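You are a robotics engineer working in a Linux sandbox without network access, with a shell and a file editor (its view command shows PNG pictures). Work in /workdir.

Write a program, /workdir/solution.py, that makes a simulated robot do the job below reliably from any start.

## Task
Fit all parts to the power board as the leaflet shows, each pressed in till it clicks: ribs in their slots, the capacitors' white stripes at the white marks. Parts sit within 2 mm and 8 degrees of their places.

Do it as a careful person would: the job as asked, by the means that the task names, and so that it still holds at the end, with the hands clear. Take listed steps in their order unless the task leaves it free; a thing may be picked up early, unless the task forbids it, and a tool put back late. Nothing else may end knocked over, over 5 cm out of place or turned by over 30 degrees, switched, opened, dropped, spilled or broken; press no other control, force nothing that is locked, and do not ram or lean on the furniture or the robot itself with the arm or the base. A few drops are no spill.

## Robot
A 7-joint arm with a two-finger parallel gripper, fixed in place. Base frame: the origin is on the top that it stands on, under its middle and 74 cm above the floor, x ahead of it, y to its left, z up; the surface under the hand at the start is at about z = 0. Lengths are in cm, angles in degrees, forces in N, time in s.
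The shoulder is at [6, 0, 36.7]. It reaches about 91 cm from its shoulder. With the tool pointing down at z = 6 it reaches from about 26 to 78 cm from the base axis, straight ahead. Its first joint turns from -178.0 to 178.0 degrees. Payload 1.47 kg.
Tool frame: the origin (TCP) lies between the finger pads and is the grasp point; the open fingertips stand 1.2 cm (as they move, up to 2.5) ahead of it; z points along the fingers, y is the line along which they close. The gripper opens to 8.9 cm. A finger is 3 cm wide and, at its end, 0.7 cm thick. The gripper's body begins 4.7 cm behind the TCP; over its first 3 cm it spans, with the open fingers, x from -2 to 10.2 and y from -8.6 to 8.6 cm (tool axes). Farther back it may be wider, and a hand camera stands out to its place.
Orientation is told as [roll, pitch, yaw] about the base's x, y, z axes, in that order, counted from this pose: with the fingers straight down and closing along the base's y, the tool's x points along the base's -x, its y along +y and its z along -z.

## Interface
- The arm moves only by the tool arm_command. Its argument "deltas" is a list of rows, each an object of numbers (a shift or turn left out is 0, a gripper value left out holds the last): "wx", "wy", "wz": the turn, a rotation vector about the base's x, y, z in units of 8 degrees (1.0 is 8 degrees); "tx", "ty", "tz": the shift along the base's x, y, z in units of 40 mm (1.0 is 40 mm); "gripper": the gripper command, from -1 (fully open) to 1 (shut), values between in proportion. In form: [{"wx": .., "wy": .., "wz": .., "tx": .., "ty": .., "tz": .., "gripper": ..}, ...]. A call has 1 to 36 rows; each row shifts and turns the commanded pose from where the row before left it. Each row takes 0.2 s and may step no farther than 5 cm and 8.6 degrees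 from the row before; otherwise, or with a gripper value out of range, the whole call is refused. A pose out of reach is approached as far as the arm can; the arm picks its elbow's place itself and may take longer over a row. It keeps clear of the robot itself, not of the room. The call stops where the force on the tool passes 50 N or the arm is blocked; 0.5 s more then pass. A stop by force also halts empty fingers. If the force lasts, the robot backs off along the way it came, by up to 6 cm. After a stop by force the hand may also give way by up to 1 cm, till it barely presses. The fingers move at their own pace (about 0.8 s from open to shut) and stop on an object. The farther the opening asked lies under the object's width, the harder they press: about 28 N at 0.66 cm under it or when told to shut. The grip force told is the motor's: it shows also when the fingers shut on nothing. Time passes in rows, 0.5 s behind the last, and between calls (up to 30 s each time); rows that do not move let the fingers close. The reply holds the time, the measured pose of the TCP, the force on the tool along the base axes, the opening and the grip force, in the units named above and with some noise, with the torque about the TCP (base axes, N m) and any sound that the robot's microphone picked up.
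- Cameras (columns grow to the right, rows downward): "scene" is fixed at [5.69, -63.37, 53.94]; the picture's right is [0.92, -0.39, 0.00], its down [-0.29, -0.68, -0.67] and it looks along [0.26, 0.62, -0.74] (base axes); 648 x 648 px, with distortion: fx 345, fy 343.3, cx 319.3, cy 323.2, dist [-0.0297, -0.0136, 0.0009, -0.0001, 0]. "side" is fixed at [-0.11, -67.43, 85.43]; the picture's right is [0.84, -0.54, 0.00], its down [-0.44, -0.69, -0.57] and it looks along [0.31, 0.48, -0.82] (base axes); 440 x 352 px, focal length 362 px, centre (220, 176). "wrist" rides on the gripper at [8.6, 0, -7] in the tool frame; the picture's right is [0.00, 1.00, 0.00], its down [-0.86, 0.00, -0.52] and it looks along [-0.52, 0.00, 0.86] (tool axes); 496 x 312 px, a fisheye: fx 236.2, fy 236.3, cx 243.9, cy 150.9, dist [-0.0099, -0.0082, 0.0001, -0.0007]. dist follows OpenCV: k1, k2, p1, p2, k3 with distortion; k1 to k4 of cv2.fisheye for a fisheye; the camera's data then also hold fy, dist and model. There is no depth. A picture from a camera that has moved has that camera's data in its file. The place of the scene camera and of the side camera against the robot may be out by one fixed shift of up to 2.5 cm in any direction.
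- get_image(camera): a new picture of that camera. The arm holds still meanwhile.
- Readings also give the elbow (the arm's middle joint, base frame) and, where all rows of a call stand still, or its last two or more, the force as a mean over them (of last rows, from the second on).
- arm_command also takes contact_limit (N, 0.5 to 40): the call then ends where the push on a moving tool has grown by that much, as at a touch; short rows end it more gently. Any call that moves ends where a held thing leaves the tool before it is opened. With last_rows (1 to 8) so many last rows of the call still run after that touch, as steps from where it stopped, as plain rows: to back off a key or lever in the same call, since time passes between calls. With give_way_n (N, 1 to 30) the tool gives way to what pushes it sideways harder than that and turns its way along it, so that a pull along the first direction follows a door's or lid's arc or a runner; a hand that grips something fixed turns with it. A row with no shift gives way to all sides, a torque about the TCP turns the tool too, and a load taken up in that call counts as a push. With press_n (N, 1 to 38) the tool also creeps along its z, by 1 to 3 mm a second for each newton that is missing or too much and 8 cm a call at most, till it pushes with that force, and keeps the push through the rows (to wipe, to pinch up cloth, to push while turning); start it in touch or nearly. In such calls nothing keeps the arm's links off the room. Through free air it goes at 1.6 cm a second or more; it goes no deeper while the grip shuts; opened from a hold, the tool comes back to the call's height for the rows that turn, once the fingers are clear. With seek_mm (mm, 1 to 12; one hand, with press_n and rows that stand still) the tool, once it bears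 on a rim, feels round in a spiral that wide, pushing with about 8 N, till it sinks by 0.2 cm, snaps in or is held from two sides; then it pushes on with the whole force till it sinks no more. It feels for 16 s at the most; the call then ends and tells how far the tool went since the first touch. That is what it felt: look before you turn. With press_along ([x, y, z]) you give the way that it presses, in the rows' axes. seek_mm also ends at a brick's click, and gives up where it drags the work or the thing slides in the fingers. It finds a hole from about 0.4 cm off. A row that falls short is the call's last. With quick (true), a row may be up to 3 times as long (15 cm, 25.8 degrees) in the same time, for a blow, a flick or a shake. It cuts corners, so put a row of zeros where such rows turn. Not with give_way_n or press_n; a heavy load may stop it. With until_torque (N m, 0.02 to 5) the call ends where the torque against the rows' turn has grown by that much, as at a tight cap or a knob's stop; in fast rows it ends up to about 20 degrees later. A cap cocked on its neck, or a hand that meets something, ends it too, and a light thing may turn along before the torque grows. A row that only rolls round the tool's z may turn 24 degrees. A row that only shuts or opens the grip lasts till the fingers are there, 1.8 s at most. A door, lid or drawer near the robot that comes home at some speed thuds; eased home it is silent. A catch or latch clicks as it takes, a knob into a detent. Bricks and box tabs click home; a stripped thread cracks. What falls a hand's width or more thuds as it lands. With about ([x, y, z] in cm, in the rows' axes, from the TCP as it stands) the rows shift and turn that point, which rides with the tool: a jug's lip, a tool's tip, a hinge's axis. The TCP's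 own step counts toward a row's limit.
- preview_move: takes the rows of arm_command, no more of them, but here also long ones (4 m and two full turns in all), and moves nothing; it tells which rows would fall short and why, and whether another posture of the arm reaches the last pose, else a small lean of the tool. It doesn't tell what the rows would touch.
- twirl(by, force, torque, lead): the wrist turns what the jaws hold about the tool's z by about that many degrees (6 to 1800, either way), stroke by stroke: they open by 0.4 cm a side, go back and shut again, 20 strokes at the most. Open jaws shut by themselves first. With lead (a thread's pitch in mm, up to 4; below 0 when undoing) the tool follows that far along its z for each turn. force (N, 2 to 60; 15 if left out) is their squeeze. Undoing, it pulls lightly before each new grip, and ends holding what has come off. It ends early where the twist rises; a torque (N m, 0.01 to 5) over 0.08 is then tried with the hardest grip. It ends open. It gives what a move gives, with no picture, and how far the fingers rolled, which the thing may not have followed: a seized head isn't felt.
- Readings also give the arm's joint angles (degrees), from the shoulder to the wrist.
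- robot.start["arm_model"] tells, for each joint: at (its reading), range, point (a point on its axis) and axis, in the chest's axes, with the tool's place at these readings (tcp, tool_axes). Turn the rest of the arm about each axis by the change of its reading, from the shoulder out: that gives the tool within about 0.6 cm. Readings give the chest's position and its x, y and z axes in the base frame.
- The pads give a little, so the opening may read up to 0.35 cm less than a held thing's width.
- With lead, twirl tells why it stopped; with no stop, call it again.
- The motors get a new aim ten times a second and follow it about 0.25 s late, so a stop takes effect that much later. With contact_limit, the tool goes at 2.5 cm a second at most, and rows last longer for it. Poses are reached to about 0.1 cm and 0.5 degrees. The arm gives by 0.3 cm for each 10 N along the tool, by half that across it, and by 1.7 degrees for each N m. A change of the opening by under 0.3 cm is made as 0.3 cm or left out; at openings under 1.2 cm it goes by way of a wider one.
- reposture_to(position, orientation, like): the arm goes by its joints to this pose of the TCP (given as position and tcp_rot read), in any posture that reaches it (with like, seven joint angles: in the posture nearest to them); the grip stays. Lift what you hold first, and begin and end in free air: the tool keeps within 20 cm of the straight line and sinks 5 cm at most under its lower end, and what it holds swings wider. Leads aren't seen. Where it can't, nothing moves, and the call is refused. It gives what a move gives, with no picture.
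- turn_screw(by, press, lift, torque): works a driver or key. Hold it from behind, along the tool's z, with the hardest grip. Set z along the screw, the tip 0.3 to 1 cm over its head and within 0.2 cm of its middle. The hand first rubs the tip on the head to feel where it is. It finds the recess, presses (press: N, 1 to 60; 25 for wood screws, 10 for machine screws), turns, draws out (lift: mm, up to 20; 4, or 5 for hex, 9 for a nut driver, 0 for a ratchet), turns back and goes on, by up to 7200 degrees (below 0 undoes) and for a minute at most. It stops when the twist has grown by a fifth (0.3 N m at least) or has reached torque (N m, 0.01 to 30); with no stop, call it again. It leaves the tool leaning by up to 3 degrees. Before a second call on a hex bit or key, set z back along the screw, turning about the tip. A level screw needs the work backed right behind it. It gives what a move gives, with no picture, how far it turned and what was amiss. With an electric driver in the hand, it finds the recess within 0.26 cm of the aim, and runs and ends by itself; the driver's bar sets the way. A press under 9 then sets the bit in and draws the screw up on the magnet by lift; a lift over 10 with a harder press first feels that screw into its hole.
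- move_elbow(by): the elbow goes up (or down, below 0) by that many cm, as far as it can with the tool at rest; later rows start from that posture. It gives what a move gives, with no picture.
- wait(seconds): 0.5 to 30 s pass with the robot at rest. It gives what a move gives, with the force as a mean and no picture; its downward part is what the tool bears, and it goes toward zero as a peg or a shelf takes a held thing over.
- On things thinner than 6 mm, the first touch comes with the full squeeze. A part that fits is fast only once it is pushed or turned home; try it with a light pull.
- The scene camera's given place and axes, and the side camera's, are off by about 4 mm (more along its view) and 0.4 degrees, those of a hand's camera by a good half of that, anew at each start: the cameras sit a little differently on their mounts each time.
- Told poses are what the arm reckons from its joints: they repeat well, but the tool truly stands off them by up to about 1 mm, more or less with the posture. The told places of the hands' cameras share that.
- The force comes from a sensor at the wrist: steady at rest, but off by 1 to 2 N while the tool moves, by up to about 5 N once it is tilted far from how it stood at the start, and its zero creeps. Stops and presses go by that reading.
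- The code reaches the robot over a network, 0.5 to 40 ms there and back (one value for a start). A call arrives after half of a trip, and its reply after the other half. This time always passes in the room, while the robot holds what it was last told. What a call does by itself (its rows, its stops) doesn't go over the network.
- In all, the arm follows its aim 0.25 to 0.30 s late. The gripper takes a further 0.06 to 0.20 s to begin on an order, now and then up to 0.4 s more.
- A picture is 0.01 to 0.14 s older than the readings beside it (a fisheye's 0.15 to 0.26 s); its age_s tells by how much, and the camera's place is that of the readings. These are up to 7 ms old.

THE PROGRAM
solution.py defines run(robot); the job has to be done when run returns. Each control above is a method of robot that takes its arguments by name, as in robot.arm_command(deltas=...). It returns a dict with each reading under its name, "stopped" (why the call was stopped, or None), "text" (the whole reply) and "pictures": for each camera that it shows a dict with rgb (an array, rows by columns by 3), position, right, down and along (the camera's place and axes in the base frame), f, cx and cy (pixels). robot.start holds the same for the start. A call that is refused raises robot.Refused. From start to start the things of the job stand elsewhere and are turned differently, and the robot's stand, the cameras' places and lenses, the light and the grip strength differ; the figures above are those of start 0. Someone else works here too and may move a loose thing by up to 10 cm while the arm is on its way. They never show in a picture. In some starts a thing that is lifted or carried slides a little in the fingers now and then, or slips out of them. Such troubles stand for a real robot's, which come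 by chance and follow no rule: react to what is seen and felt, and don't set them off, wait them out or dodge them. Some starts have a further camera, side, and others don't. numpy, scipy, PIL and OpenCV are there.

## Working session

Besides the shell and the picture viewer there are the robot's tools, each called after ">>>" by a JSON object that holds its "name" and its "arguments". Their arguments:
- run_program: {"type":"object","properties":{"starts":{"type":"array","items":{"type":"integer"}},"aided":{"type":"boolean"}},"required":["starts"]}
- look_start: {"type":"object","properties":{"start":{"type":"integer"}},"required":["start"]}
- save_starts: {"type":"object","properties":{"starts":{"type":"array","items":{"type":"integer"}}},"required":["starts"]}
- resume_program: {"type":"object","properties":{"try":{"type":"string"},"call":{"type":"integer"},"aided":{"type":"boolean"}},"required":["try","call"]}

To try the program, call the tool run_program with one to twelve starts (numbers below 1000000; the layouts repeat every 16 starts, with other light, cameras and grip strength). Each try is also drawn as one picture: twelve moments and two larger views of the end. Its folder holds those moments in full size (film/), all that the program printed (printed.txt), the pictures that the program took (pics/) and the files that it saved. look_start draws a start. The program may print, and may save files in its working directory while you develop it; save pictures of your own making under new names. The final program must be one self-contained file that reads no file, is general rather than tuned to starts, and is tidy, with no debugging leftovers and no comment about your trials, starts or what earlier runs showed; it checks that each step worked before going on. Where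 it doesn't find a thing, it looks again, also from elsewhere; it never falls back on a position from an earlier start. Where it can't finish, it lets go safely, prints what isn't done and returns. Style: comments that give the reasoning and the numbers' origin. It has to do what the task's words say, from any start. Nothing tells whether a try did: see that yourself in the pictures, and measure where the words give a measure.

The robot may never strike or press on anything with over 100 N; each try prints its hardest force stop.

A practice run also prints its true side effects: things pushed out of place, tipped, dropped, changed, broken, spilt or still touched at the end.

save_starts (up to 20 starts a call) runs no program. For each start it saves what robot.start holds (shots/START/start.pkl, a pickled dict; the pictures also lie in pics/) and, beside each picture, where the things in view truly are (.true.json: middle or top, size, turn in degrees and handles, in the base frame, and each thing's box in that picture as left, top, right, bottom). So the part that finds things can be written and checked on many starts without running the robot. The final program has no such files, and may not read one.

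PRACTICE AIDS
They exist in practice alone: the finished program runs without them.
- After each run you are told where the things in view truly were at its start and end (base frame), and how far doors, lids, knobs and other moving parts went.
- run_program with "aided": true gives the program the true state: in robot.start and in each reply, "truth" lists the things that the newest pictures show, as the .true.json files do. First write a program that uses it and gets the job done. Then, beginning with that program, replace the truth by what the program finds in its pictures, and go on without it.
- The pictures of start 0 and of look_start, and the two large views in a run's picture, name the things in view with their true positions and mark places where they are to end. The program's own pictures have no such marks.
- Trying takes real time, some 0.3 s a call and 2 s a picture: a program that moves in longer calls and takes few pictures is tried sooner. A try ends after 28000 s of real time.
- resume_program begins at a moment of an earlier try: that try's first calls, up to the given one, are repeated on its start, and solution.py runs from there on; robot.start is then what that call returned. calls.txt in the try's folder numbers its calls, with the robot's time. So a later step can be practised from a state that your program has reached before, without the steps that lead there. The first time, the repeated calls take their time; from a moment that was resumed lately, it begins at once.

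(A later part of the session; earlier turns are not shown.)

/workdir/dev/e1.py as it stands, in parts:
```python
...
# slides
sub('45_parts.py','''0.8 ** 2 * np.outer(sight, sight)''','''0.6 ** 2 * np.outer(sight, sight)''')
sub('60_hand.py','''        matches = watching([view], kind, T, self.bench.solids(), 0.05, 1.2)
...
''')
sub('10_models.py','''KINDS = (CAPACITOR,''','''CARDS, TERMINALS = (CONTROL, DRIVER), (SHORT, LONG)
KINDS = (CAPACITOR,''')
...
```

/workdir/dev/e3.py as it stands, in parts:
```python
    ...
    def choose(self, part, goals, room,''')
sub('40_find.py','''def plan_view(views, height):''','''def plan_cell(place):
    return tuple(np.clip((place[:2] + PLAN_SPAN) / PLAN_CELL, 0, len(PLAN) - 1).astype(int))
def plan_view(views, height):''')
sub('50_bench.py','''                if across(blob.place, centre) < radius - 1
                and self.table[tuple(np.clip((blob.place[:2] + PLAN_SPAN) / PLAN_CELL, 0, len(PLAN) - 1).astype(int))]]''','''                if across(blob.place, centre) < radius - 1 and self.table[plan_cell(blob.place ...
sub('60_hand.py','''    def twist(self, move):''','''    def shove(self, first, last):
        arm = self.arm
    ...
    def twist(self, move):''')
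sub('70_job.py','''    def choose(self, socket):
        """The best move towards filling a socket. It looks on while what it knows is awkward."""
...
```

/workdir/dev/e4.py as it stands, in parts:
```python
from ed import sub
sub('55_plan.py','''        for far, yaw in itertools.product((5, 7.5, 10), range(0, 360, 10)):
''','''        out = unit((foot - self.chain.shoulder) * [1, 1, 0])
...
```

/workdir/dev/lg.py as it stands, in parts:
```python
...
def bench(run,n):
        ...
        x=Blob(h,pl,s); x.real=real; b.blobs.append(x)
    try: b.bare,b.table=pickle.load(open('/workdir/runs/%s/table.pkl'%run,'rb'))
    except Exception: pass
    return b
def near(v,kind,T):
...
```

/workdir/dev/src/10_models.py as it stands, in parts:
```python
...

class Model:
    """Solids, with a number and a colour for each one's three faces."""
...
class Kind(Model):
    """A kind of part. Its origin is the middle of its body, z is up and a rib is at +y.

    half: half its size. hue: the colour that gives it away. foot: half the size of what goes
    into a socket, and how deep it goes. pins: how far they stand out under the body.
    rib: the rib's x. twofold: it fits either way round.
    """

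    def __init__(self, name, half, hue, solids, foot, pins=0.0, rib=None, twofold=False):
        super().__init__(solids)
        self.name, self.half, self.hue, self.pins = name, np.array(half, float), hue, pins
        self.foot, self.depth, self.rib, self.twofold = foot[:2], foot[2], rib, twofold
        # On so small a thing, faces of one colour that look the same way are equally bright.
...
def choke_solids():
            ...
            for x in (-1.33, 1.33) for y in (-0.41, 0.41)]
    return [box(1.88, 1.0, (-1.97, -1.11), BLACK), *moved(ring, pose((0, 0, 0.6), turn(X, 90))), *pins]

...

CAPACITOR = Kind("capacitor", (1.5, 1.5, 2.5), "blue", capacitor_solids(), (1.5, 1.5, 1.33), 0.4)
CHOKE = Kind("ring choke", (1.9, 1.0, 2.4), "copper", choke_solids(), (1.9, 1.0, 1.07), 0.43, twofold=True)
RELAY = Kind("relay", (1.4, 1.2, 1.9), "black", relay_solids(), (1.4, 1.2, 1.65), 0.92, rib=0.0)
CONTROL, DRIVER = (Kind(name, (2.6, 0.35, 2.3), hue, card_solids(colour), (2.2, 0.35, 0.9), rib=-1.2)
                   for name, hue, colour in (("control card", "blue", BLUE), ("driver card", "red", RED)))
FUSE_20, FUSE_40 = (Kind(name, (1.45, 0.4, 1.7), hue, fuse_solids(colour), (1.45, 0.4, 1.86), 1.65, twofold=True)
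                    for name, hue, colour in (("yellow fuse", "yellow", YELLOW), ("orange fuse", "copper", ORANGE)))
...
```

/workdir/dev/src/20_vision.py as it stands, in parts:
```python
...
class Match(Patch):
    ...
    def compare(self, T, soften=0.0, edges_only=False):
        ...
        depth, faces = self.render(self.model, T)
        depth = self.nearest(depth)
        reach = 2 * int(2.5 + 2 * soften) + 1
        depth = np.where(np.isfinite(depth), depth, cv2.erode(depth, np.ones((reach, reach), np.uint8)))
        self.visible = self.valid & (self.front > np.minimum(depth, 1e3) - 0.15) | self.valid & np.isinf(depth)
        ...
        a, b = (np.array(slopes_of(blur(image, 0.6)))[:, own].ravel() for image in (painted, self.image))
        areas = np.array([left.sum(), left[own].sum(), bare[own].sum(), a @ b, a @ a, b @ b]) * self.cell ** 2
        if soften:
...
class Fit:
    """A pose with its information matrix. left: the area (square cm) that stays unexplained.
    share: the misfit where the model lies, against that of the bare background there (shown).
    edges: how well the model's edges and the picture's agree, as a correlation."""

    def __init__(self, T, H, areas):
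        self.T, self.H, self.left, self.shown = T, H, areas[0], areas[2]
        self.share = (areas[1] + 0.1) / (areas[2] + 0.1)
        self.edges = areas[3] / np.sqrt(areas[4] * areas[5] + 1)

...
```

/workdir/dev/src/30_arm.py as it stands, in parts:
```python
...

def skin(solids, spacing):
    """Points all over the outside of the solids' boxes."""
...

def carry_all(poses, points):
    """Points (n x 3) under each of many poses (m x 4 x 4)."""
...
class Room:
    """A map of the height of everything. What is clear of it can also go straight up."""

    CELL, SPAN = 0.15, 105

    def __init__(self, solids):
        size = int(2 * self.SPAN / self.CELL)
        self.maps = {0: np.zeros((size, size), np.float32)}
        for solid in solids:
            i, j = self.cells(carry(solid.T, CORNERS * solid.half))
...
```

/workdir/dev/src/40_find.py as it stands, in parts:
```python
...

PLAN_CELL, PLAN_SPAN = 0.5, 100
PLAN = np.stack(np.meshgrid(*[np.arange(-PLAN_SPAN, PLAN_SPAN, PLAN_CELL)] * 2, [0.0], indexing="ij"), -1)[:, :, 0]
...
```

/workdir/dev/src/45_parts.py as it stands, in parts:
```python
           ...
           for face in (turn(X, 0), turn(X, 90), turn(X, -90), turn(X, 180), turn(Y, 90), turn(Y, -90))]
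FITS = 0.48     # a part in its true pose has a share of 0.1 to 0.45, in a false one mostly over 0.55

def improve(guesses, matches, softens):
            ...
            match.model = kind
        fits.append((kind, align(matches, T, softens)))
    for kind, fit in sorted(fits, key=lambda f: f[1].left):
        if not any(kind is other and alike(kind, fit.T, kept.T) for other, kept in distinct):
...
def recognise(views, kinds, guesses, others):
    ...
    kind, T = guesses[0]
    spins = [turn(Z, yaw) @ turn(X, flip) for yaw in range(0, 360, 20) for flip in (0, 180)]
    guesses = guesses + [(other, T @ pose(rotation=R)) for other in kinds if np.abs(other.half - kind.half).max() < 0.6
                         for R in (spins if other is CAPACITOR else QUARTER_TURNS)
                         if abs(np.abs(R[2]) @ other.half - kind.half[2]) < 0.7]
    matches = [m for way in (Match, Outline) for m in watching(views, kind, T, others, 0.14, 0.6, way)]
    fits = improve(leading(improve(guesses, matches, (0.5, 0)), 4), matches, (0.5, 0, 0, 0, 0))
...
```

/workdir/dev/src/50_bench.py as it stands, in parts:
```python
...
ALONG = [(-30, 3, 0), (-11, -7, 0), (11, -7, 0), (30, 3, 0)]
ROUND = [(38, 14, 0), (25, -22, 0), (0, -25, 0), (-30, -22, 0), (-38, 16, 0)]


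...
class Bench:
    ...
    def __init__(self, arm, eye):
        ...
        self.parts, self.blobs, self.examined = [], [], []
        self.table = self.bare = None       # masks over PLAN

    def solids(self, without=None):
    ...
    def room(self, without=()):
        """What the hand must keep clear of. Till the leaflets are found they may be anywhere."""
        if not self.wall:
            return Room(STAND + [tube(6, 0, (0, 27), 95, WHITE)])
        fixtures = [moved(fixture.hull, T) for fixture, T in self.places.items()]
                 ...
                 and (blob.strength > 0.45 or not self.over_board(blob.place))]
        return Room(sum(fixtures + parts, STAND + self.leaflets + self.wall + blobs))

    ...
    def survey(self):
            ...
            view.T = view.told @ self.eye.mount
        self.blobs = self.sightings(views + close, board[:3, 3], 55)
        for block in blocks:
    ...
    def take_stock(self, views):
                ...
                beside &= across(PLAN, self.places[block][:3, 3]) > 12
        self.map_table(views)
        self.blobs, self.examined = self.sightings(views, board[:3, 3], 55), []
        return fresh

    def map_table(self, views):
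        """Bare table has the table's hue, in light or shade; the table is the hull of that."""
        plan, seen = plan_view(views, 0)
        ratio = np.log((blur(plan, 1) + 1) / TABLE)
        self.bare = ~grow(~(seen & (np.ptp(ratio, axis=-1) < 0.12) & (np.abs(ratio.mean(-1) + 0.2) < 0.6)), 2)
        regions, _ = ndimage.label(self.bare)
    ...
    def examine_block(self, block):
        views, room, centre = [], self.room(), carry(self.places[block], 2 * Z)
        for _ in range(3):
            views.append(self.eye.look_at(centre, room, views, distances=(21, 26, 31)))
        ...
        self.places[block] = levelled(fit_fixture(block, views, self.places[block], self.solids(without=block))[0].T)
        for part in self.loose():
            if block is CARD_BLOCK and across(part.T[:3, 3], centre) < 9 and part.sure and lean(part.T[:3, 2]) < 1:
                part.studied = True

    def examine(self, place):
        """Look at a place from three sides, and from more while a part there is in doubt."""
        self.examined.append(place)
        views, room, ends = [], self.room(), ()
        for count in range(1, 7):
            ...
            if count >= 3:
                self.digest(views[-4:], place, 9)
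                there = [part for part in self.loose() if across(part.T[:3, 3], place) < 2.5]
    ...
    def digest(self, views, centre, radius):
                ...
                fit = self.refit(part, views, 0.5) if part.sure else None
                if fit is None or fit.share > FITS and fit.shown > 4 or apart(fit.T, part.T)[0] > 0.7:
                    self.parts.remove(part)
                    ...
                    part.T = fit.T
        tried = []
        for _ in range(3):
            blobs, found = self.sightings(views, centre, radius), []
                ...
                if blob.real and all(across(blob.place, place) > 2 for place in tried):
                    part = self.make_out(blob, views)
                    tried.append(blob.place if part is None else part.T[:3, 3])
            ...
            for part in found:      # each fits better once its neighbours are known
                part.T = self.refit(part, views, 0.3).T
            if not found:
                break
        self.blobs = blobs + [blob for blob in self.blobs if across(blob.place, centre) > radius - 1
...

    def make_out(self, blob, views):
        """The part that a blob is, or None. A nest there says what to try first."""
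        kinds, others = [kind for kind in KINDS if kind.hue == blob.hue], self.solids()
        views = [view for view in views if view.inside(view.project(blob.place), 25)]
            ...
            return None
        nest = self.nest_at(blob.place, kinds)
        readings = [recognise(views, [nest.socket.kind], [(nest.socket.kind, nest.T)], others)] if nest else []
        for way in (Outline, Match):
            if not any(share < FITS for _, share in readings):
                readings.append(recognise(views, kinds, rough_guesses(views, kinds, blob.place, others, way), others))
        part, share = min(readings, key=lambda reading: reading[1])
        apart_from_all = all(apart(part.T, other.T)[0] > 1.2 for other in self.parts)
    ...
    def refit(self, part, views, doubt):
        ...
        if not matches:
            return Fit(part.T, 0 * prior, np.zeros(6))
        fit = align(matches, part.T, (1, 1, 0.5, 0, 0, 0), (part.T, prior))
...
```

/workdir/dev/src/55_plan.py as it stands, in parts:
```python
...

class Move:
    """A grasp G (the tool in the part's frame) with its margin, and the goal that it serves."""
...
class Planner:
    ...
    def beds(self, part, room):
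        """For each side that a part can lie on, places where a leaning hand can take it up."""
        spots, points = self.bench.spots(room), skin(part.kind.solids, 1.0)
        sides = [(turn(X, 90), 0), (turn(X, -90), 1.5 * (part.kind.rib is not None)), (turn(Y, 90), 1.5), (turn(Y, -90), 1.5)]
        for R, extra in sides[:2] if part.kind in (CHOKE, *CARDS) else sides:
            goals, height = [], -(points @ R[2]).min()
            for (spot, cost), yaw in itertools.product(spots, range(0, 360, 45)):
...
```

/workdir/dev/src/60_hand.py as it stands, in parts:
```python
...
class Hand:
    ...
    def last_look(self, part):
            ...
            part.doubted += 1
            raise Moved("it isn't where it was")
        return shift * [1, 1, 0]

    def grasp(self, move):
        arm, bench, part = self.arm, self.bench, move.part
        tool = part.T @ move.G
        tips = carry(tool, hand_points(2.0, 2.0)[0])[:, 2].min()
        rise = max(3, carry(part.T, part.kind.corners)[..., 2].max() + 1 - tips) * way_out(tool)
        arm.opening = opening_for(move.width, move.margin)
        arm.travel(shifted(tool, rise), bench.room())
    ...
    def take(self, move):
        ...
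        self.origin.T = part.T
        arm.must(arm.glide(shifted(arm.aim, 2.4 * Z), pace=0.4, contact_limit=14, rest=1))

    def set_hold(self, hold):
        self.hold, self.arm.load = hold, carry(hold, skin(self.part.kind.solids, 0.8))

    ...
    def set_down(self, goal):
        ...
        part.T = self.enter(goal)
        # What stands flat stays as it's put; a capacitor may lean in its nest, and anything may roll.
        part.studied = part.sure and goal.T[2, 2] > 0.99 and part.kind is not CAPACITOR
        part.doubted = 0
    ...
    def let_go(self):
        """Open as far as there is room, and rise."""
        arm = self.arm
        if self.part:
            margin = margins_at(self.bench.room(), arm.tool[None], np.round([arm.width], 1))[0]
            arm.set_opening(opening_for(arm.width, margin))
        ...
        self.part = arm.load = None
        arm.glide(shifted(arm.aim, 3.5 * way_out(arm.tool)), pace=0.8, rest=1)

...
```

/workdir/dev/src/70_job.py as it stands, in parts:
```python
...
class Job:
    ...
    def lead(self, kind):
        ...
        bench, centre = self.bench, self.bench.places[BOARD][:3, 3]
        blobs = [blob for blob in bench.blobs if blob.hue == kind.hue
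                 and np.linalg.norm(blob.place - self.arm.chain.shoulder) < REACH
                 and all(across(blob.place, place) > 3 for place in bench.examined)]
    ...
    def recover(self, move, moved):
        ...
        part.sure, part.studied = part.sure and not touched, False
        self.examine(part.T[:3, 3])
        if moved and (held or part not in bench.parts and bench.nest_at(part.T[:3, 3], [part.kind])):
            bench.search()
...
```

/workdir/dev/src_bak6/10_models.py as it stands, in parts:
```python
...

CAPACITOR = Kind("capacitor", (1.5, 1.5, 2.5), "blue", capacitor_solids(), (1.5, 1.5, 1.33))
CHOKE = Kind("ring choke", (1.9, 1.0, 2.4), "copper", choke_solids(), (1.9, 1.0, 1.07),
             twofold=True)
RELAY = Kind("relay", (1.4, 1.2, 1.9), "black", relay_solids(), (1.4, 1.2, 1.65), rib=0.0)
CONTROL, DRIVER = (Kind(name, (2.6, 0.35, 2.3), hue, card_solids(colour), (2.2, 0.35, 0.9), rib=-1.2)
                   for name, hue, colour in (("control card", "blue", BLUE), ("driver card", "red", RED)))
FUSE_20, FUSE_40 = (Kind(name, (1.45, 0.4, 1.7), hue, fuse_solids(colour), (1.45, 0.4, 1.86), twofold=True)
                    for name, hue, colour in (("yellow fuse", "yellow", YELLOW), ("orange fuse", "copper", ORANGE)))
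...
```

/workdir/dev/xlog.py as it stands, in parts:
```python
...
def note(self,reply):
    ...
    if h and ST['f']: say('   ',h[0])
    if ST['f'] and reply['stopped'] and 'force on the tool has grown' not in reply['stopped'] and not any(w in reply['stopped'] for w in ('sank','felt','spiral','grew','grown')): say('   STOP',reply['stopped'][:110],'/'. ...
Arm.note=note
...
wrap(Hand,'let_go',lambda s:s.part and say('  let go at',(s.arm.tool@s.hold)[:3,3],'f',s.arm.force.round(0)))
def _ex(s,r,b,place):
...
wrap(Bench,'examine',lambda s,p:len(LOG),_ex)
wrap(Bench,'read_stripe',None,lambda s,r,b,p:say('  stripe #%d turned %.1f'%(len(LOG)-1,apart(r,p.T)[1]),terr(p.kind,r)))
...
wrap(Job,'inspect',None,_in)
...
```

```bash
cd /workdir/dev; sed -i "s/('sank','felt','spiral','grew','grown')/('sank','felt','spiral','changed by as much')/" xlog.py; cd ../runs; f(){ grep -v "STOP.*changed by" $1/log.txt | awk -v a=$2 -v b=$3 '$1>=a && $1<=b' | cut -c1-185; echo; }; f 016_start16 470 560; f 016_start16 860 965; f 016_start16 1255 1345; f 016_start21 580 625; grep -v "STOP.*changed by" 016_start31/log.txt | awk '$1<891' | grep '!!\|relay\|STOP' | cut -c1-150
```

```text
 471   hover #60 moved [ 0.03  0.02 -0.  ] ERR[0.08 0.09 0.04] tilt 0/0 yaw 22
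 475   took w 3.01 grip 28
 482   hold #61 sh 0.51 e 0.58 aside 0.08 tip 1 gain 0.99 d [-0.05 -0.03  0.  ] ERR[-0.02  0.01  0.07] tilt 0/1 yaw 22 
 482   socket d [-0.01  0.04] e 0.77
 487   touch f [ 0. -1.  0.] off [ 0.04 -0.05  1.03] 
 489   press f [-2.  1. 10.] off [-0.02 -0.06  0.54] 
 498   bear  11@0.69 18@0.64 19@0.22 23@0.17 29@0.11 29@-0.23 3@-0.22 side N 3 drift 0.07 rot 0.4
 498   let go at [ 38.87 -32.31   4.54] f [ 2. -2.  2.]
 504    STOP stopped in row 3: the held thing left the tool; the commanded pose is now the measured one fill/insert/press_home/travel/follow/follow
 504 !! capacitor: stopped in row 3: the held thing left the tool; the commanded pose is now the measured one
 530   stripe #65 turned 0.5 ERR[0.06 0.08 0.02] tilt 0/0 yaw 2
 530 EXAMINE [ 39. -32.   5.] #62-65 capac ERR[0.06 0.08 0.02] tilt 0/0 yaw 2 []
 530 TAKE capacitor at [ 39. -32.   5.] cost 1.0 w 2.9 mg 0.60 lean 0->0 board FINAL
 535   hover #66 moved [ 0.02 -0.   -0.  ] ERR[0.08 0.07 0.02] tilt 0/0 yaw 2
 539   took w 3.01 grip 28
 540 !! capacitor: stopped in row 3: the force on the tool changed by as much as was asked; the commanded pose now lies on the row's line, as far along as the tool got
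 543   hold #67 sh 0.31 e 0.83 aside 0.03 tip 1 gain 0.99 d [-0.02 -0.01 -0.  ] ERR[0.   0.08 0.01] tilt 0/1 yaw 2 
 543   socket d [-0.02  0.09] e 0.74
 549   touch f [ 0. -0.  1.] off [ 0.04 -0.08  1.01] 
 551   press f [-0.  1.  5.] off [ 0.01 -0.08  0.89] 

 862 SOCKET 6 relay real 855
 862 TAKE relay at [ 28. -14.   2.] cost 13.5 w 2.4 mg 0.40 lean 25->0 table[  7. -46.] lying
 870   hover #97 moved [-0.09 -0.01 -0.  ] ERR[-0.01  0.09 -0.03] tilt 92/90 yaw 2
 872 !! relay: the fingers met something
 907 EXAMINE [ 28. -14.   2.] #98-101  [('bla', 0.68)]
 907 SHOVE [ 31.84 -11.62   3.73][180.   0. 110.] [ 22.73 -14.94   3.73]
 932   shoved to [ 30.87 -11.93   9.81]
 942 EXAMINE [ 21. -16.   2.] #102-104  []
 956 EXAMINE [ 27. -13.   2.] #105-107 relay ERR[ 0.07  0.04 -0.01] tilt 90/90 yaw -0 []
 956 TAKE relay at [ 27. -13.   2.] cost 13.1 w 3.8 mg 0.60 lean 8->15 table[  7. -46.] lying
 958   hover #108 moved [-0.02  0.    0.  ] ERR[ 0.05  0.04 -0.01] tilt 90/90 yaw -0
 963   took w 3.81 grip 28

1269 EXAMINE [ 44. -38.   1.] #129-131 short ERR[-0.02  0.    0.38] tilt 99/97 yaw -169 []
1269 TAKE short terminal block at [ 44. -38.   1.] cost 14.9 w 3.0 mg 0.10 lean 16->15 table[  7. -46.] lying
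1277   hover #132 moved [ 0.05 -0.07 -0.  ] ERR[ 0.03 -0.06  0.38] tilt 99/97 yaw -169
1282 !! short terminal block: the grip is 0.00 wide, not 3.00
1314 EXAMINE [ 44. -38.   1.] #133-136 short ERR[ 0.05  0.01 -0.09] tilt 90/90 yaw -1 []
1314 TAKE short terminal block at [ 44. -37.   1.] cost 13.9 w 3.0 mg 0.25 lean 15->15 table[  7. -46.] lying
1325   hover #137 moved [-0.04  0.05  0.  ] ERR[ 0.01  0.06 -0.09] tilt 90/90 yaw -1
1329   took w 3.01 grip 28
1337   hold #138 sh 0.36 e 0.43 aside 0.06 tip 0 gain 1.00 d [-0.03 -0.02  0.  ] ERR[0.06 0.13 0.  ] tilt 90/90 yaw 0 
1340   touch f [-0.  0.  1.] off [ 0.03 -0.    0.03] 
1340   let go at [  7.03 -46.     0.66] f [0. 1. 1.]

 587 EXAMINE [55. 17.  1.] #72-74 ring  ERR[ 0.01 -0.68  0.04] tilt 102/97 yaw 68 []
 587 TAKE ring choke at [55. 17.  1.] cost 11.7 w 3.4 mg 0.40 lean 7->15 table[34. 36.] lying
 595   hover #75 moved [-0.08 -0.01  0.  ] ERR[-0.07 -0.69  0.04] tilt 102/97 yaw 68
 598 !! ring choke: the fingers met something
 611 EXAMINE [55. 17.  1.] #76-78 ring  ERR[-0.   -0.08 -0.01] tilt 97/96 yaw 0 []
 611 TAKE ring choke at [55. 17.  1.] cost 15.1 w 4.7 mg 0.10 lean 13->0 table[34. 36.] lying
 621   hover #79 moved [-0.05 -0.03  0.  ] ERR[-0.05 -0.11 -0.01] tilt 97/96 yaw 0

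 209 !! capacitor: it isn't where it was
 392    STOP stopped in row 8: the held thing left the tool; the commanded pose is now the measured one run/run/fill/take/glide/follow/follow
 392 !! capacitor: stopped in row 8: the held thing left the tool; the commanded pose is now the measured one
 741 SOCKET 5 relay real 737
 757 EXAMINE [ 47. -21.   1.] #94-96 relay ERR[-0.62  0.56  0.01] tilt 90/90 yaw -180 []
 757 TAKE relay at [ 47. -21.   1.] cost 8.8 w 2.8 mg 0.40 lean 30->60 table[ 37. -10.] up
 785 TAKE relay at [ 37. -10.   2.] cost 2.4 w 2.8 mg 0.60 lean 0->0 board FINAL
 792 !! relay: it isn't where it was
 824 EXAMINE [ 47. -12.   1.] #103-105 relay ERR[ 0.04 -0.01 -0.01] tilt 90/90 yaw 0 []
 824 TAKE relay at [ 47. -11.   1.] cost 8.1 w 2.8 mg 0.60 lean 45->45 table[ 37. -10.] up
 856 TAKE relay at [ 37. -10.   2.] cost 2.4 w 2.8 mg 0.60 lean 0->0 board FINAL
 890 SOCKET 6 relay real 863
```

```bash
cd /workdir/dev; cat > t65.py <<'E'
from lg import *
run='016_start31'; last={}
for n,e in enumerate(L(run)):
    for t in e[3]:
        if t['name'] in KN and t['name']!='relay' or 'board' in t['name']: continue
        c=np.array(t['centre']); l=last.setdefault(t['name'],[])
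        if all(np.linalg.norm(c-p)>.7 for p in l): l.append(c); print(n,int(e[2]['time_s']),t['name'],c,t['size'],t['tilt'],'tool',e[4]['tool'][:3,3].round(0),e[4]['joints'].round(0) if n>20 else '')
E
python3 t65.py | cut -c1-170
```

```text
0 2 relay [ 47.1 -10.9   1.3] [2.8, 2.6, 3.8] 90 tool [  0. -36.  33.] 
0 2 relay [ 47.8 -21.4   1.3] [2.8, 2.6, 3.8] 90 tool [  0. -36.  33.] 
0 2 copper winding [ -6.5 -31.3   0.7] [4.2, 4.2, 1.4] 0 tool [  0. -36.  33.] 
1 6 kitting block [  9.8 -32.9   1.4] [13.2, 18.4, 2.8] 0 tool [ 22. -35.  33.] 
4 18 kitting block [ 59.8 -32.8   1.3] [13.2, 18.4, 2.6] 0 tool [ 46. -24.  33.] 
98 777 relay [ 37.  -10.    4.1] [2.8, 2.6, 3.8] 180 tool [ 36. -12.   5.] [-126.   75.   52.  141.  -26.   37. -110.]
99 792 relay [ 32.2 -18.3   1.9] [2.8, 2.6, 3.8] 180 tool [ 37. -10.   8.] [-63.  44.  60. 134. 115. -41. -14.]
107 849 relay [ 37.2 -10.1   3.2] [2.8, 2.6, 3.8] 0 tool [ 39. -11.   5.] [-12.  43. -11. 110.  13.  74.  -2.]
108 861 relay [ 37.1 -10.1   1.9] [2.8, 2.6, 3.8] 0 tool [ 37. -10.   8.] [ 58.  31. -63. 152.  67.  30. -35.]
109 873 relay [ 44.8 -34.    7.4] [2.8, 2.6, 3.8] 0 tool [ 45. -34.  10.] [-19.  32. -22. 117.  20.  35.  35.]
110 891 relay [ 44.8 -34.    4.3] [2.8, 2.6, 3.8] 1 tool [ 45. -26.  11.] [-22.  28. -16. 117.  24.  50.  25.]
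113 903 ferrite core [ -5.  -23.3   1.6] [6.0, 2.2, 3.1] 180 tool [ -3. -24.  10.] [-113.   20.  -23.  146. -134.  -30. -158.]
117 936 coil former [-15.  -30.8   2.2] [4.2, 4.2, 4.4] 0 tool [-10. -30.  10.] [-105.   13.  -13.  145.    6.   36.   -2.]
118 939 ferrite core [-14.5 -22.8   1.6] [6.0, 2.2, 3.1] 0 tool [-18. -23.  14.] [-112.    5.  -27.  147.   17.   40.   26.]
127 1009 taped winding [-10.5 -39.3   0.6] [4.2, 4.2, 1.1] 0 tool [ -4. -45.  33.] [-100.  -14.   -7.  139.   27.   36.  -57.]
136 1069 relay [ 40.4 -33.8   8.4] [2.8, 2.6, 3.8] 179 tool [ 40. -34.  10.] [-28.  26. -16. 125.  14.  31.  36.]
137 1123 relay [ 36.8 -32.    4.2] [2.8, 2.6, 3.8] 90 tool [ 40. -34.  13.] [-35.  27. -16. 115.  25.  51.  33.]
268 2122 transformer leaflet [-29.5 -55.7  13.3] [42.0, 19.3, 26.5] 0 tool [-22. -44.  16.] [-128.   24.    1.  116.   20.   41.   78.]
```

```bash
cd /workdir/dev; cat > t66.py <<'E'
from lg import *
run='016_start31'
ims=[view(run,n).image.clip(0,255).astype(np.uint8)[...,::-1] for n in (127,356)]
ims+=[cv2.resize(np.hstack([crop(view(run,n),np.array([47.8,-21.4,1.3]),40,2) for n in (94,95,96)]),(496,165)),cv2.resize(np.hstack([crop(view(run,n),np.array([36.8,-32,4.2]),50,2) for n in (137,138,139)]),(496,165))]
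cv2.imwrite('/workdir/v/m.png',cv2.resize(np.vstack([np.hstack(ims[:2]),np.hstack(ims[2:])]),None,fx=1.3,fy=1.3))
E
python3 t66.py; grep -c "heard: snap" ../runs/01[56]*/log.txt | tr '\n' ' '; grep -h heard ../runs/01[56]*/log.txt | cut -c6- | sort | uniq -c
```

```text
../runs/015_start0/log.txt:6 ../runs/015_start10/log.txt:1 ../runs/015_start2/log.txt:15 ../runs/015_start3/log.txt:1 ../runs/015_start4/log.txt:15 ../runs/015_start5/log.txt:3 ../runs/015_start7/log.txt:15 ../runs/015_start8/log.txt:15 ../runs/016_start16/log.txt:15 ../runs/016_start21/log.txt:15 ../runs/016_start25/log.txt:14 ../runs/016_start27/log.txt:15 ../runs/016_start30/log.txt:15 ../runs/016_start31/log.txt:6     151     heard: snap
```

View /workdir/v/m.png

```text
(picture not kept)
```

```bash
cd /workdir/dev
cat > t70.py <<'E'
# recognition regression: python3 t70.py OUT run1 run2 ...
from lg import *
import lg,sys,re
from multiprocessing import Pool
cv2.setNumThreads(1)
def one(run):
    out=[]
    for line in open('/workdir/runs/%s/log.txt'%run):
        m=re.search(r'EXAMINE \[(.*?)\] #(\d+)-(\d+)',line)
        if not m: continue
        place=np.array(m[1].split(),float); a=int(m[2]); vs=[view(run,n) for n in range(a,a+3)]
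        tr=[t for t in vs[-1].truth if t['name'] in KN and across(t['centre'],place)<2.5]
        if not tr: continue
        t=min(tr,key=lambda t:across(t['centre'],place)); key=(t['name'],*t['centre'])
        if sum(o['key']==key for o in out)>=2 or t['tilt']<10 and t['name']=='capacitor': continue
        b=bench(run,a); b.parts=[p for p in b.parts if p.socket or across(p.T[:3,3],t['centre'])>2]; k=KN[t['name']]
        t0=time.process_time(); bl=[x for x in b.sightings(vs,place,9) if x.hue==k.hue and across(x.place,t['centre'])<2.5]
        p=b.make_out(bl[0],vs) if bl else None; o=dict(run=run,n=a,key=key,t=t,res='none' if bl else 'noblob',sure=False,txt='')
        if p:
            b.parts.append(p); p.T=b.refit(p,vs,.3).T; e=mid(p.kind,p.T)-t['centre']; ya=(heading(p.T[:3,0])-t['yaw']+180)%360-180
            if k.twofold: ya=(ya+90)%180-90
            bad=p.kind is not k or np.linalg.norm(e)>.4 or abs(lean(p.T[:3,2])-t['tilt'])>12 or (abs(ya)>12 and abs(p.T[2,0])<.8 and k is not CAPACITOR)
            o.update(res='BAD' if bad else 'ok',sure=p.sure,txt='%s tilt %.0f/%d yaw %.0f'%(e.round(2),lean(p.T[:3,2]),t['tilt'],ya),T=p.T)
        o['cpu']=time.process_time()-t0; out.append(o)
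    lg._c.clear(); return out
if __name__=='__main__':
    R=sum(Pool(2).map(one,sys.argv[2:],1),[]); pickle.dump(R,open(sys.argv[1],'wb'))
    for o in R:
        if o['res']!='ok': print(o['run'][1:],o['n'],o['key'][0][:8],o['res'],'sure' if o['sure'] else '?',o['txt'])
    print(len(R),'ok',sum(o['res']=='ok' for o in R),'ok but unsure',sum(o['res']=='ok' and not o['sure'] for o in R),'cpu %.1f'%np.mean([o['cpu'] for o in R]))
E
python3 build.py; export OMP_NUM_THREADS=1 OPENBLAS_NUM_THREADS=1; time python3 t70.py /tmp/r0.pkl 015_start{2,4,7,8} 016_start{16,21,25,27,30,31} 014_start{1,6,12}
```

```text
16_start16 98 relay none ? 
16_start30 18 capacito BAD ? [ 0.05 -0.18  0.55] tilt 104/90 yaw -139
16_start31 132 relay BAD sure [ 0.19  0.08 -0.96] tilt 0/180 yaw -1
152 ok 149 ok but unsure 3 cpu 3.8
real	4m56.942s
user	9m35.740s
sys	0m3.773s
```

```bash
cd /workdir/dev; cat > e5.py <<'E'
from ed import sub
# models: core
sub('10_models.py','''    return [box(1.88, 1.0, (-1.97, -1.11), BLACK), *moved(ring, pose((0, 0, 0.6), turn(X, 90))), *pins]''',
'''    return [*moved(ring, pose((0, 0, 0.6), turn(X, 90))), box(1.88, 1.0, (-1.97, -1.11), BLACK), *pins]''')
sub('10_models.py','''    """A kind of part. Its origin is the middle of its body, z is up and a rib is at +y.

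    half: half its size. hue: the colour that gives it away. foot: half the size of what goes
    into a socket, and how deep it goes. pins: how far they stand out under the body.
    rib: the rib's x. twofold: it fits either way round.
    """

    def __init__(self, name, half, hue, solids, foot, pins=0.0, rib=None, twofold=False):
        super().__init__(solids)
        self.name, self.half, self.hue, self.pins = name, np.array(half, float), hue, pins
''','''    """A kind of part. Its origin is its middle (ribs aside), z is up and a rib is at +y.

    half: half its size. hue: the colour that gives it away, that of its first solid, whose
    middle is core. foot: half the size of what goes into a socket, and how deep it goes.
    rib: the rib's x. twofold: it fits either way round.
    """

    def __init__(self, name, half, hue, solids, foot, rib=None, twofold=False):
        super().__init__(solids)
        self.name, self.half, self.hue, self.core = name, np.array(half, float), hue, solids[0].T[:3, 3]
        self.points = skin(solids, 0.8)
''')
sub('10_models.py','(1.5, 1.5, 1.33), 0.4)','(1.5, 1.5, 1.33))')
sub('10_models.py','(1.9, 1.0, 1.07), 0.43, twofold','(1.9, 1.0, 1.07), twofold')
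sub('10_models.py','(1.4, 1.2, 1.65), 0.92, rib','(1.4, 1.2, 1.65), rib')
sub('10_models.py','(1.45, 0.4, 1.86), 1.65, twofold','(1.45, 0.4, 1.86), twofold')
s=open('src/30_arm.py').read(); a=s.index('def skin('); b=s.index('def carry_all(')
sk=s[a:b]; open('src/30_arm.py','w').write(s[:a]+s[b:])
sub('10_models.py','class Model:',sk+'class Model:')
sub('60_hand.py','carry(hold, skin(self.part.kind.solids, 0.8))','carry(hold, self.part.kind.points)')
sub('55_plan.py','''        spots, points = self.bench.spots(room), skin(part.kind.solids, 1.0)
''','''        spots = self.bench.spots(room)
''')
sub('55_plan.py','-(points @ R[2]).min()','-(part.kind.points @ R[2]).min()')
# visible area
sub('20_vision.py','''        depth = self.nearest(depth)
        reach =''','''        depth = self.nearest(depth)
        on = np.isfinite(depth)
        reach =''')
sub('20_vision.py','''np.where(np.isfinite(depth), depth, cv2.erode''','''np.where(on, depth, cv2.erode''')
sub('20_vision.py','''bare[own].sum(), a @ b''','''bare[own].sum(), on[own].sum(), a @ b''')
sub('20_vision.py','''    """A pose with its information matrix. left: the area (square cm) that stays unexplained.
    share: the misfit where the model lies, against that of the bare background there (shown).
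''','''    """A pose with its information matrix. left: the area (square cm) that stays unexplained.
    area: how much of the model is in sight. share: its misfit, against the bare background's.
''')
sub('20_vision.py','''        self.T, self.H, self.left, self.shown = T, H, areas[0], areas[2]
''','''        self.T, self.H, self.left, self.area = T, H, areas[0], areas[3]
''')
sub('20_vision.py','areas[3] / np.sqrt(areas[4] * areas[5] + 1)','areas[4] / np.sqrt(areas[5] * areas[6] + 1)')
sub('50_bench.py','np.zeros(6))','np.zeros(7))')
sub('45_parts.py','fit.shown > 4','fit.area > 6')
# plausibility, turns about the core
sub('45_parts.py','''        fits.append((kind, align(matches, T, softens)))
''','''        fit = align(matches, T, softens)
        fit.left += 4 * max(-0.3 - carry(fit.T, kind.points)[:, 2].min(), 0)     # nothing sinks into the table
        fits.append((kind, fit))
''')
sub('45_parts.py','''    spins = [turn(Z, yaw) @ turn(X, flip) for yaw in range(0, 360, 20) for flip in (0, 180)]
    guesses = guesses + [(other, T @ pose(rotation=R)) for other in kinds if np.abs(other.half - kind.half).max() < 0.6
                         for R in (spins if other is CAPACITOR else QUARTER_TURNS)
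                         if abs(np.abs(R[2]) @ other.half - kind.half[2]) < 0.7]
''','''    guesses = guesses + [(other, T @ pose(kind.core - R @ other.core, R))
                         for other in kinds if np.abs(other.half - kind.half).max() < 0.6
                         for R in SPINS.get(other, QUARTER_TURNS) if abs(np.abs(R[2]) @ other.half - kind.half[2]) < 0.7]
''')
sub('45_parts.py','''FITS = 0.48''','''SPINS = {CAPACITOR: [turn(Z, yaw) @ turn(X, flip) for yaw in range(0, 360, 20) for flip in (0, 180)],
         CHOKE: [turn(Y, roll) for roll in range(0, 360, 30)]}
FITS = 0.48''')
# digest
sub('50_bench.py','''    def examine(self, place):
        """Look at a place from three sides, and from more while a part there is in doubt."""
        self.examined.append(place)
''','''    def examine(self, place, radius=9):
        """Look at a place from three sides, and from more while a part there is in doubt.
        What has only been seen from further off may have been misread, and is made out anew."""
        self.examined.append(place)
        for part in self.loose():
            part.sure &= across(part.T[:3, 3], place) > 2.5
''')
sub('50_bench.py','self.digest(views[-4:], place, 9)','self.digest(views[-4:], place, radius)')
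sub('50_bench.py','''        for part in self.loose():
            if across(part.T[:3, 3], centre) < radius - 1:
                fit = self.refit(part, views, 0.5) if part.sure else None
                if fit is None or fit.share > FITS and fit.shown > 4 or apart(fit.T, part.T)[0] > 0.7:
                    self.parts.remove(part)
''','''        doubtful, tried = [], []
        for part in self.loose():
            if across(part.T[:3, 3], centre) < radius - 1:
                fit = self.refit(part, views, 0.5) if part.sure else None
                if fit is None or fit.share > FITS and fit.area > 8 or apart(fit.T, part.T)[0] > 0.7:
                    self.parts.remove(part)
                    doubtful.append(part)
''')
sub('50_bench.py','''        tried = []
        for _ in range(3):''','''        for _ in range(3):''')
sub('50_bench.py','part = self.make_out(blob, views)','part = self.make_out(blob, views, doubtful)')
sub('50_bench.py','''    def make_out(self, blob, views):
        """The part that a blob is, or None. A nest there says what to try first."""
''','''    def make_out(self, blob, views, doubtful):
        """The part that a blob is, or None. A nest there says what to try first, and the
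        parts that were thought to be there are tried too."""
''')
sub('50_bench.py','''        nest = self.nest_at(blob.place, kinds)
        readings''','''        nest = self.nest_at(blob.place, kinds)
        before = [(part.kind, part.T) for part in doubtful if part.kind in kinds and across(part.T[:3, 3], blob.place) < 2]
        readings''')
sub('50_bench.py','''                readings.append(recognise(views, kinds, rough_guesses(views, kinds, blob.place, others, way), others))
''','''                guesses = rough_guesses(views, kinds, blob.place, others, way) + before
                readings.append(recognise(views, kinds, guesses, others))
''')
E
python3 e5.py; grep -n "pins\|shown" src/*.py | cut -c1-120; sed -i 's/b.make_out(bl\[0\],vs)/b.make_out(bl[0],vs,[])/' t70.py; python3 build.py; cat > t71.py <<'E'
from lg import *
import lg
for run in ['016_start%d'%s for s in (16,21,27,30)]+['015_start%d'%s for s in (2,4,7,8)]:
    Lg=L(run); o=[]
    for n,e in enumerate(Lg):
        if 'last_look' not in e[0]: continue
        st=e[4]; ps=[p for p in st['parts'] if 'terminal' in p[0] and p[3] is None and across(p[1][:3,3],st['tool'][:3,3])<3 and p[1][2,2]>.9]
        if ps:
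            b=bench(run,n); p=[q for q in b.parts if np.allclose(q.T,ps[0][1])][0]; v=view(run,n)
            o.append('%.2f'%screws_seen([v],p.kind,p.T,b.solids(without=p)))
    print(run,o); lg._c.clear()
E
python3 t71.py
```

```text
src/10_models.py:118:    """The sleeve, the lid, the stripe with its tab over the rim and three dashes, and two pins."""
src/10_models.py:127:    pins = [box((x - 0.08, x + 0.08), (y - 0.08, y + 0.08), (-2.4, -1.97), METAL)
src/10_models.py:129:    return [*moved(ring, pose((0, 0, 0.6), turn(X, 90))), box(1.88, 1.0, (-1.97, -1.11), BLACK), *p
src/55_plan.py:10:    patch near the part's middle holds best; pins and blades are a last resort.
src/55_plan.py:46:        spins = [(roll_of(part) @ pose(yaw=yaw), abs(yaw) / 20) for yaw in (0, -20, 20)]
src/55_plan.py:50:        spins = [(pose(yaw=yaw), 0) for yaw in range(0, 180, 15)]
src/55_plan.py:51:    return (np.vstack([spin @ G for spin, _ in spins]), np.tile(widths, len(spins)),
src/55_plan.py:52:            np.hstack([costs + extra for _, extra in spins]))
src/55_plan.py:124:        """Places to stand a part up. A capacitor is too unsteady on its pins without a ring round it
016_start16 ['0.30', '0.27']
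016_start21 ['0.23', '0.26']
016_start27 ['0.26', '0.25']
016_start30 ['0.27', '0.29']
015_start2 ['0.27', '0.29']
015_start4 ['0.29', '0.29']
015_start7 ['0.27', '0.28']
015_start8 ['0.25', '0.25']
```

```bash
cd /workdir/dev; cat > t72.py <<'E'
from lg import *
ims=[]
for run,ns in (('016_start31',None),('016_start25',None),('016_start21',None)):
    ns=[n for n,e in enumerate(L(run)[:14]) if 'survey/overlook' in e[0] or 'overlook/<listcomp>' in e[0] or ('overlook' in e[0] and 'find_board' not in e[0])]
    b=bench(run,20); vs=[view(run,n,b.eye.mount) for n in ns]
    for v in vs: v.gain=b.eye.gain
    b.map_table(vs); plan,seen=plan_view(vs,0); B=b.places[BOARD]
    im=plan.clip(0,255).astype(np.uint8); far=across(PLAN,B[:3,3])
    im[~b.bare]=(im[~b.bare]*[1,.55,.55]).astype(np.uint8); im[np.abs(far-36)<.3]=(0,255,0)
    i,j=plan_cell(B[:3,3]); im=cv2.copyMakeBorder(im,140,140,140,140,0)[i:i+280,j:j+280]
    ims.append(cv2.resize(im[::-1,::-1,::-1],None,fx=1.7,fy=1.7)); print(ns)
M(ims,3)
E
python3 t72.py
```

```text
[2, 3, 4, 5]
[1, 2, 3, 4]
[1, 2, 3, 4]
```

View /workdir/v/m.png

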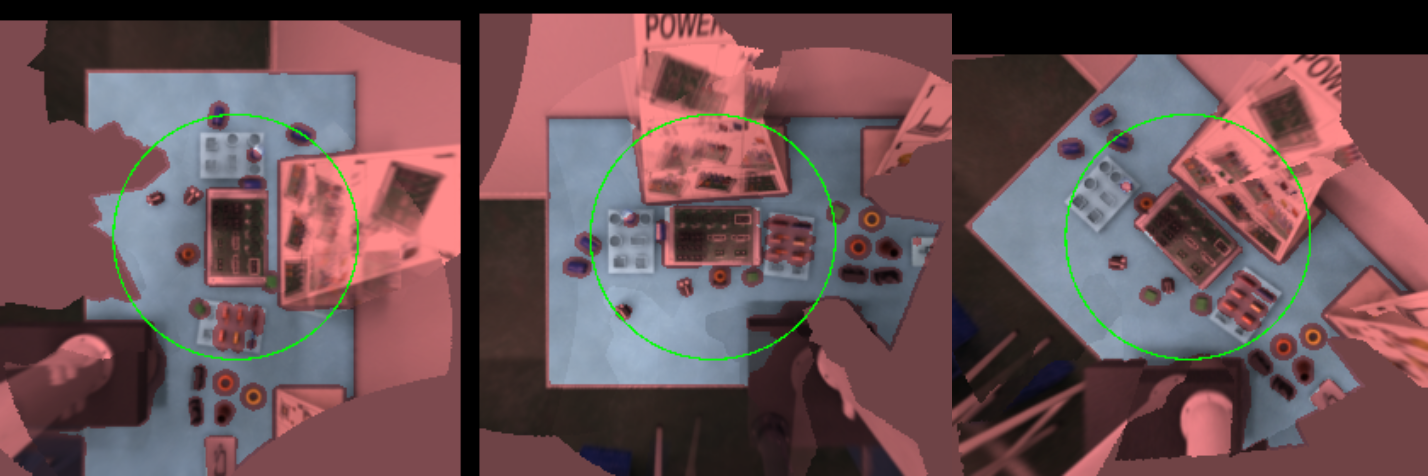

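```bash
cd /workdir/dev; cat > e6.py <<'E'
from ed import sub
sub('30_arm.py','''    """A map of the height of everything. What is clear of it can also go straight up."""

    CELL, SPAN = 0.15, 105

    def __init__(self, solids):
        size = int(2 * self.SPAN / self.CELL)
        self.maps = {0: np.zeros((size, size), np.float32)}
''','''    """A map of the height of everything: of solids, and of ground that is a coarser such map.
    What is clear of it can also go straight up."""

    CELL, SPAN = 0.15, 105

    def __init__(self, solids, ground=np.zeros((1, 1))):
        size = round(2 * self.SPAN / self.CELL)
        self.maps = {0: cv2.resize(np.float32(ground), (size, size), interpolation=cv2.INTER_NEAREST)}
''')
sub('40_find.py','PLAN_CELL, PLAN_SPAN = 0.5, 100','PLAN_CELL, PLAN_SPAN = 0.5, Room.SPAN')
sub('50_bench.py','''        self.table = self.bare = None       # masks over PLAN
''','''        self.table = self.bare = self.clutter = None        # two masks and a height, over PLAN
''')
sub('50_bench.py','''STAND + self.leaflets + self.wall + blobs))''','''STAND + self.leaflets + self.wall + blobs), self.clutter)''')
sub('50_bench.py','''        if not self.wall:
            return Room''','''        if self.clutter is None:
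            return Room''')
sub('50_bench.py','''        self.map_table(views)
        self.blobs, self.examined = self.sightings(views, board[:3, 3], 55), []
        return fresh
''','''        self.map_table(views)
        self.blobs, self.examined = self.sightings(views, board[:3, 3], OURS), []
        # Another job's things begin 38 cm from the board. The furthest are tall, and as grey as the table.
        far = across(PLAN, board[:3, 3])
        self.clutter = np.where(far > OURS, 10, 4.5 * ((far > 38) & ~self.bare))
        for T, radius in [(T, 13) for T in self.places.values()] + [(part.T, 5) for part in self.parts]:
            self.clutter[across(PLAN, T[:3, 3]) < radius] = 0
        return fresh
''')
sub('50_bench.py','self.sightings(views + close, board[:3, 3], 55)','self.sightings(views + close, board[:3, 3], OURS)')
sub('50_bench.py','''                part.T = self.refit(part, views, 0.3).T
''','''                part.T = self.refit(part, views, 0.3).T
                self.clutter[across(PLAN, part.T[:3, 3]) < 5] = 0
''')
sub('50_bench.py','''ROUND = [''','''OURS = 55       # no part lies further than this from the board's middle
ROUND = [''')
s=open('src/50_bench.py').read()
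l="OURS = 55       # no part lies further than this from the board's middle\n"
s=s.replace(l,'').replace("(-38, 16, 0)]\n","(-38, 16, 0)]\n"+l); open('src/50_bench.py','w').write(s)
sub('70_job.py','''        blobs = [blob for blob in bench.blobs if blob.hue == kind.hue
''','''        blobs = [blob for blob in bench.blobs if blob.hue == kind.hue and across(blob.place, centre) < OURS - 2
''')
sub('70_job.py','''    def examine(self, place):
        try:
            self.bench.examine(place)''','''    def examine(self, place, radius=9):
        try:
            self.bench.examine(place, radius)''')
sub('70_job.py','''        self.examine(part.T[:3, 3])
        if moved and''','''        self.examine(part.T[:3, 3], 12.5)
        if moved and''')
sub('50_bench.py','def examine(self, place, radius=9):','def examine(self, place, radius):')
# rise clear of the part
sub('55_plan.py','''class Move:''','''def rise_from(part, tool):
    """The shift that takes the fingertips from a grasp to 1.2 cm over the part."""
    tips = carry(tool, hand_points(2.0, 2.0)[0])[:, 2].min()
    return max(3, carry(part.T, part.kind.points)[:, 2].max() + 1.2 - tips) * way_out(tool)


class Move:''')
sub('60_hand.py','''        tips = carry(tool, hand_points(2.0, 2.0)[0])[:, 2].min()
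        rise = max(3, carry(part.T, part.kind.corners)[..., 2].max() + 1 - tips) * way_out(tool)
''','''        rise = rise_from(part, tool)
''')
sub('60_hand.py','''        arm = self.arm
        if self.part:
            margin''','''        arm, rise = self.arm, 5 * way_out(self.arm.tool)
        if self.part:
            rise = rise_from(self.part, arm.tool)
            margin''')
sub('60_hand.py','shifted(arm.aim, 3.5 * way_out(arm.tool))','shifted(arm.aim, rise)')
sub('60_hand.py','''        arm.must(arm.glide(shifted(arm.aim, 2.4 * Z), pace=0.4, contact_limit=14, rest=1))''',
'''        limit = 35 if self.origin.fixture is BOARD else 14      # a socket grips, and the board is fixed
        arm.must(arm.glide(shifted(arm.aim, 2.4 * Z), pace=0.4, contact_limit=limit, rest=1))''')
sub('60_hand.py','''        # What stands flat stays as it's put; a capacitor may lean in its nest, and anything may roll.
''','''        # A part that was misread touches down too early or too late. What stands flat stays
        # as it's put; a capacitor may lean in its nest, and anything may roll.
        part.sure &= abs(self.height_over(part.T)) < 0.3
''')
sub('60_hand.py','''            raise Moved("it isn't where it was")
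''','''            raise Moved("it isn't where it was")
        if part.kind in TERMINALS and lean(part.T[:3, 2]) < 20 and screws_seen([view], part.kind, fit.T, others) < -0.05:
            raise Trouble("it stands on its head")
''')
E
python3 e6.py; python3 - <<'E'
s=open('/workdir/dev/xlog.py').read()
s=s.replace("def _ex(s,r,b,place):","def _ex(s,r,b,place,rad):").replace("wrap(Bench,'examine',lambda s,p:len(LOG),_ex)","wrap(Bench,'examine',lambda s,p,r:len(LOG),_ex)").replace("def _fill(s,r,b,so):","def _fill(s,r,b,*a):")
s=s.replace("pickle.dump((j.bench.bare,j.bench.table),","pickle.dump((j.bench.bare,j.bench.table,j.bench.clutter),")
open('/workdir/dev/xlog.py','w').write(s)
s=open('/workdir/dev/lg.py').read()
s=s.replace("""    try: b.bare,b.table=pickle.load(open('/workdir/runs/%s/table.pkl'%run,'rb'))
    except Exception: pass
""","""    t=[np.pad(x,(len(PLAN)-len(x))//2) for x in pickle.load(open('/workdir/runs/%s/table.pkl'%run,'rb'))]
    b.bare,b.table=t[:2]; b.clutter=t[2] if len(t)>2 else np.zeros(PLAN.shape[:2])
""")
open('/workdir/dev/lg.py','w').write(s)
E
python3 build.py; cat > t73.py <<'E'
from lg import *
# colours on the board: masks in close views
ims=[]
for run,ns in (('016_start31',(137,138,139)),('016_start21',(-1,-2,-3)),('016_start27',(-1,-2,-3))):
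    for n in ns:
        n%=len(L(run)); v=view(run,n); b=bench(run,n); im=blur(v.image,.7); whole=Patch(v); m=Model(b.solids()); d,f=whole.render(m,np.eye(4)); o=v.image.clip(0,255).astype(np.uint8)
        per=v.focal[0]/max(whole.origin[2],12)
        ex=grow(hue_mask(m.colours,'black')[f]&(f>=0),1+.25*per); o[hue_mask(im,'black')&~ex&v.open_sight()]=(255,0,255)
        ims.append(o[:250,60:430,::-1])
M(ims,3,1.2)
E
python3 t73.py
```

```text
(no output)
```

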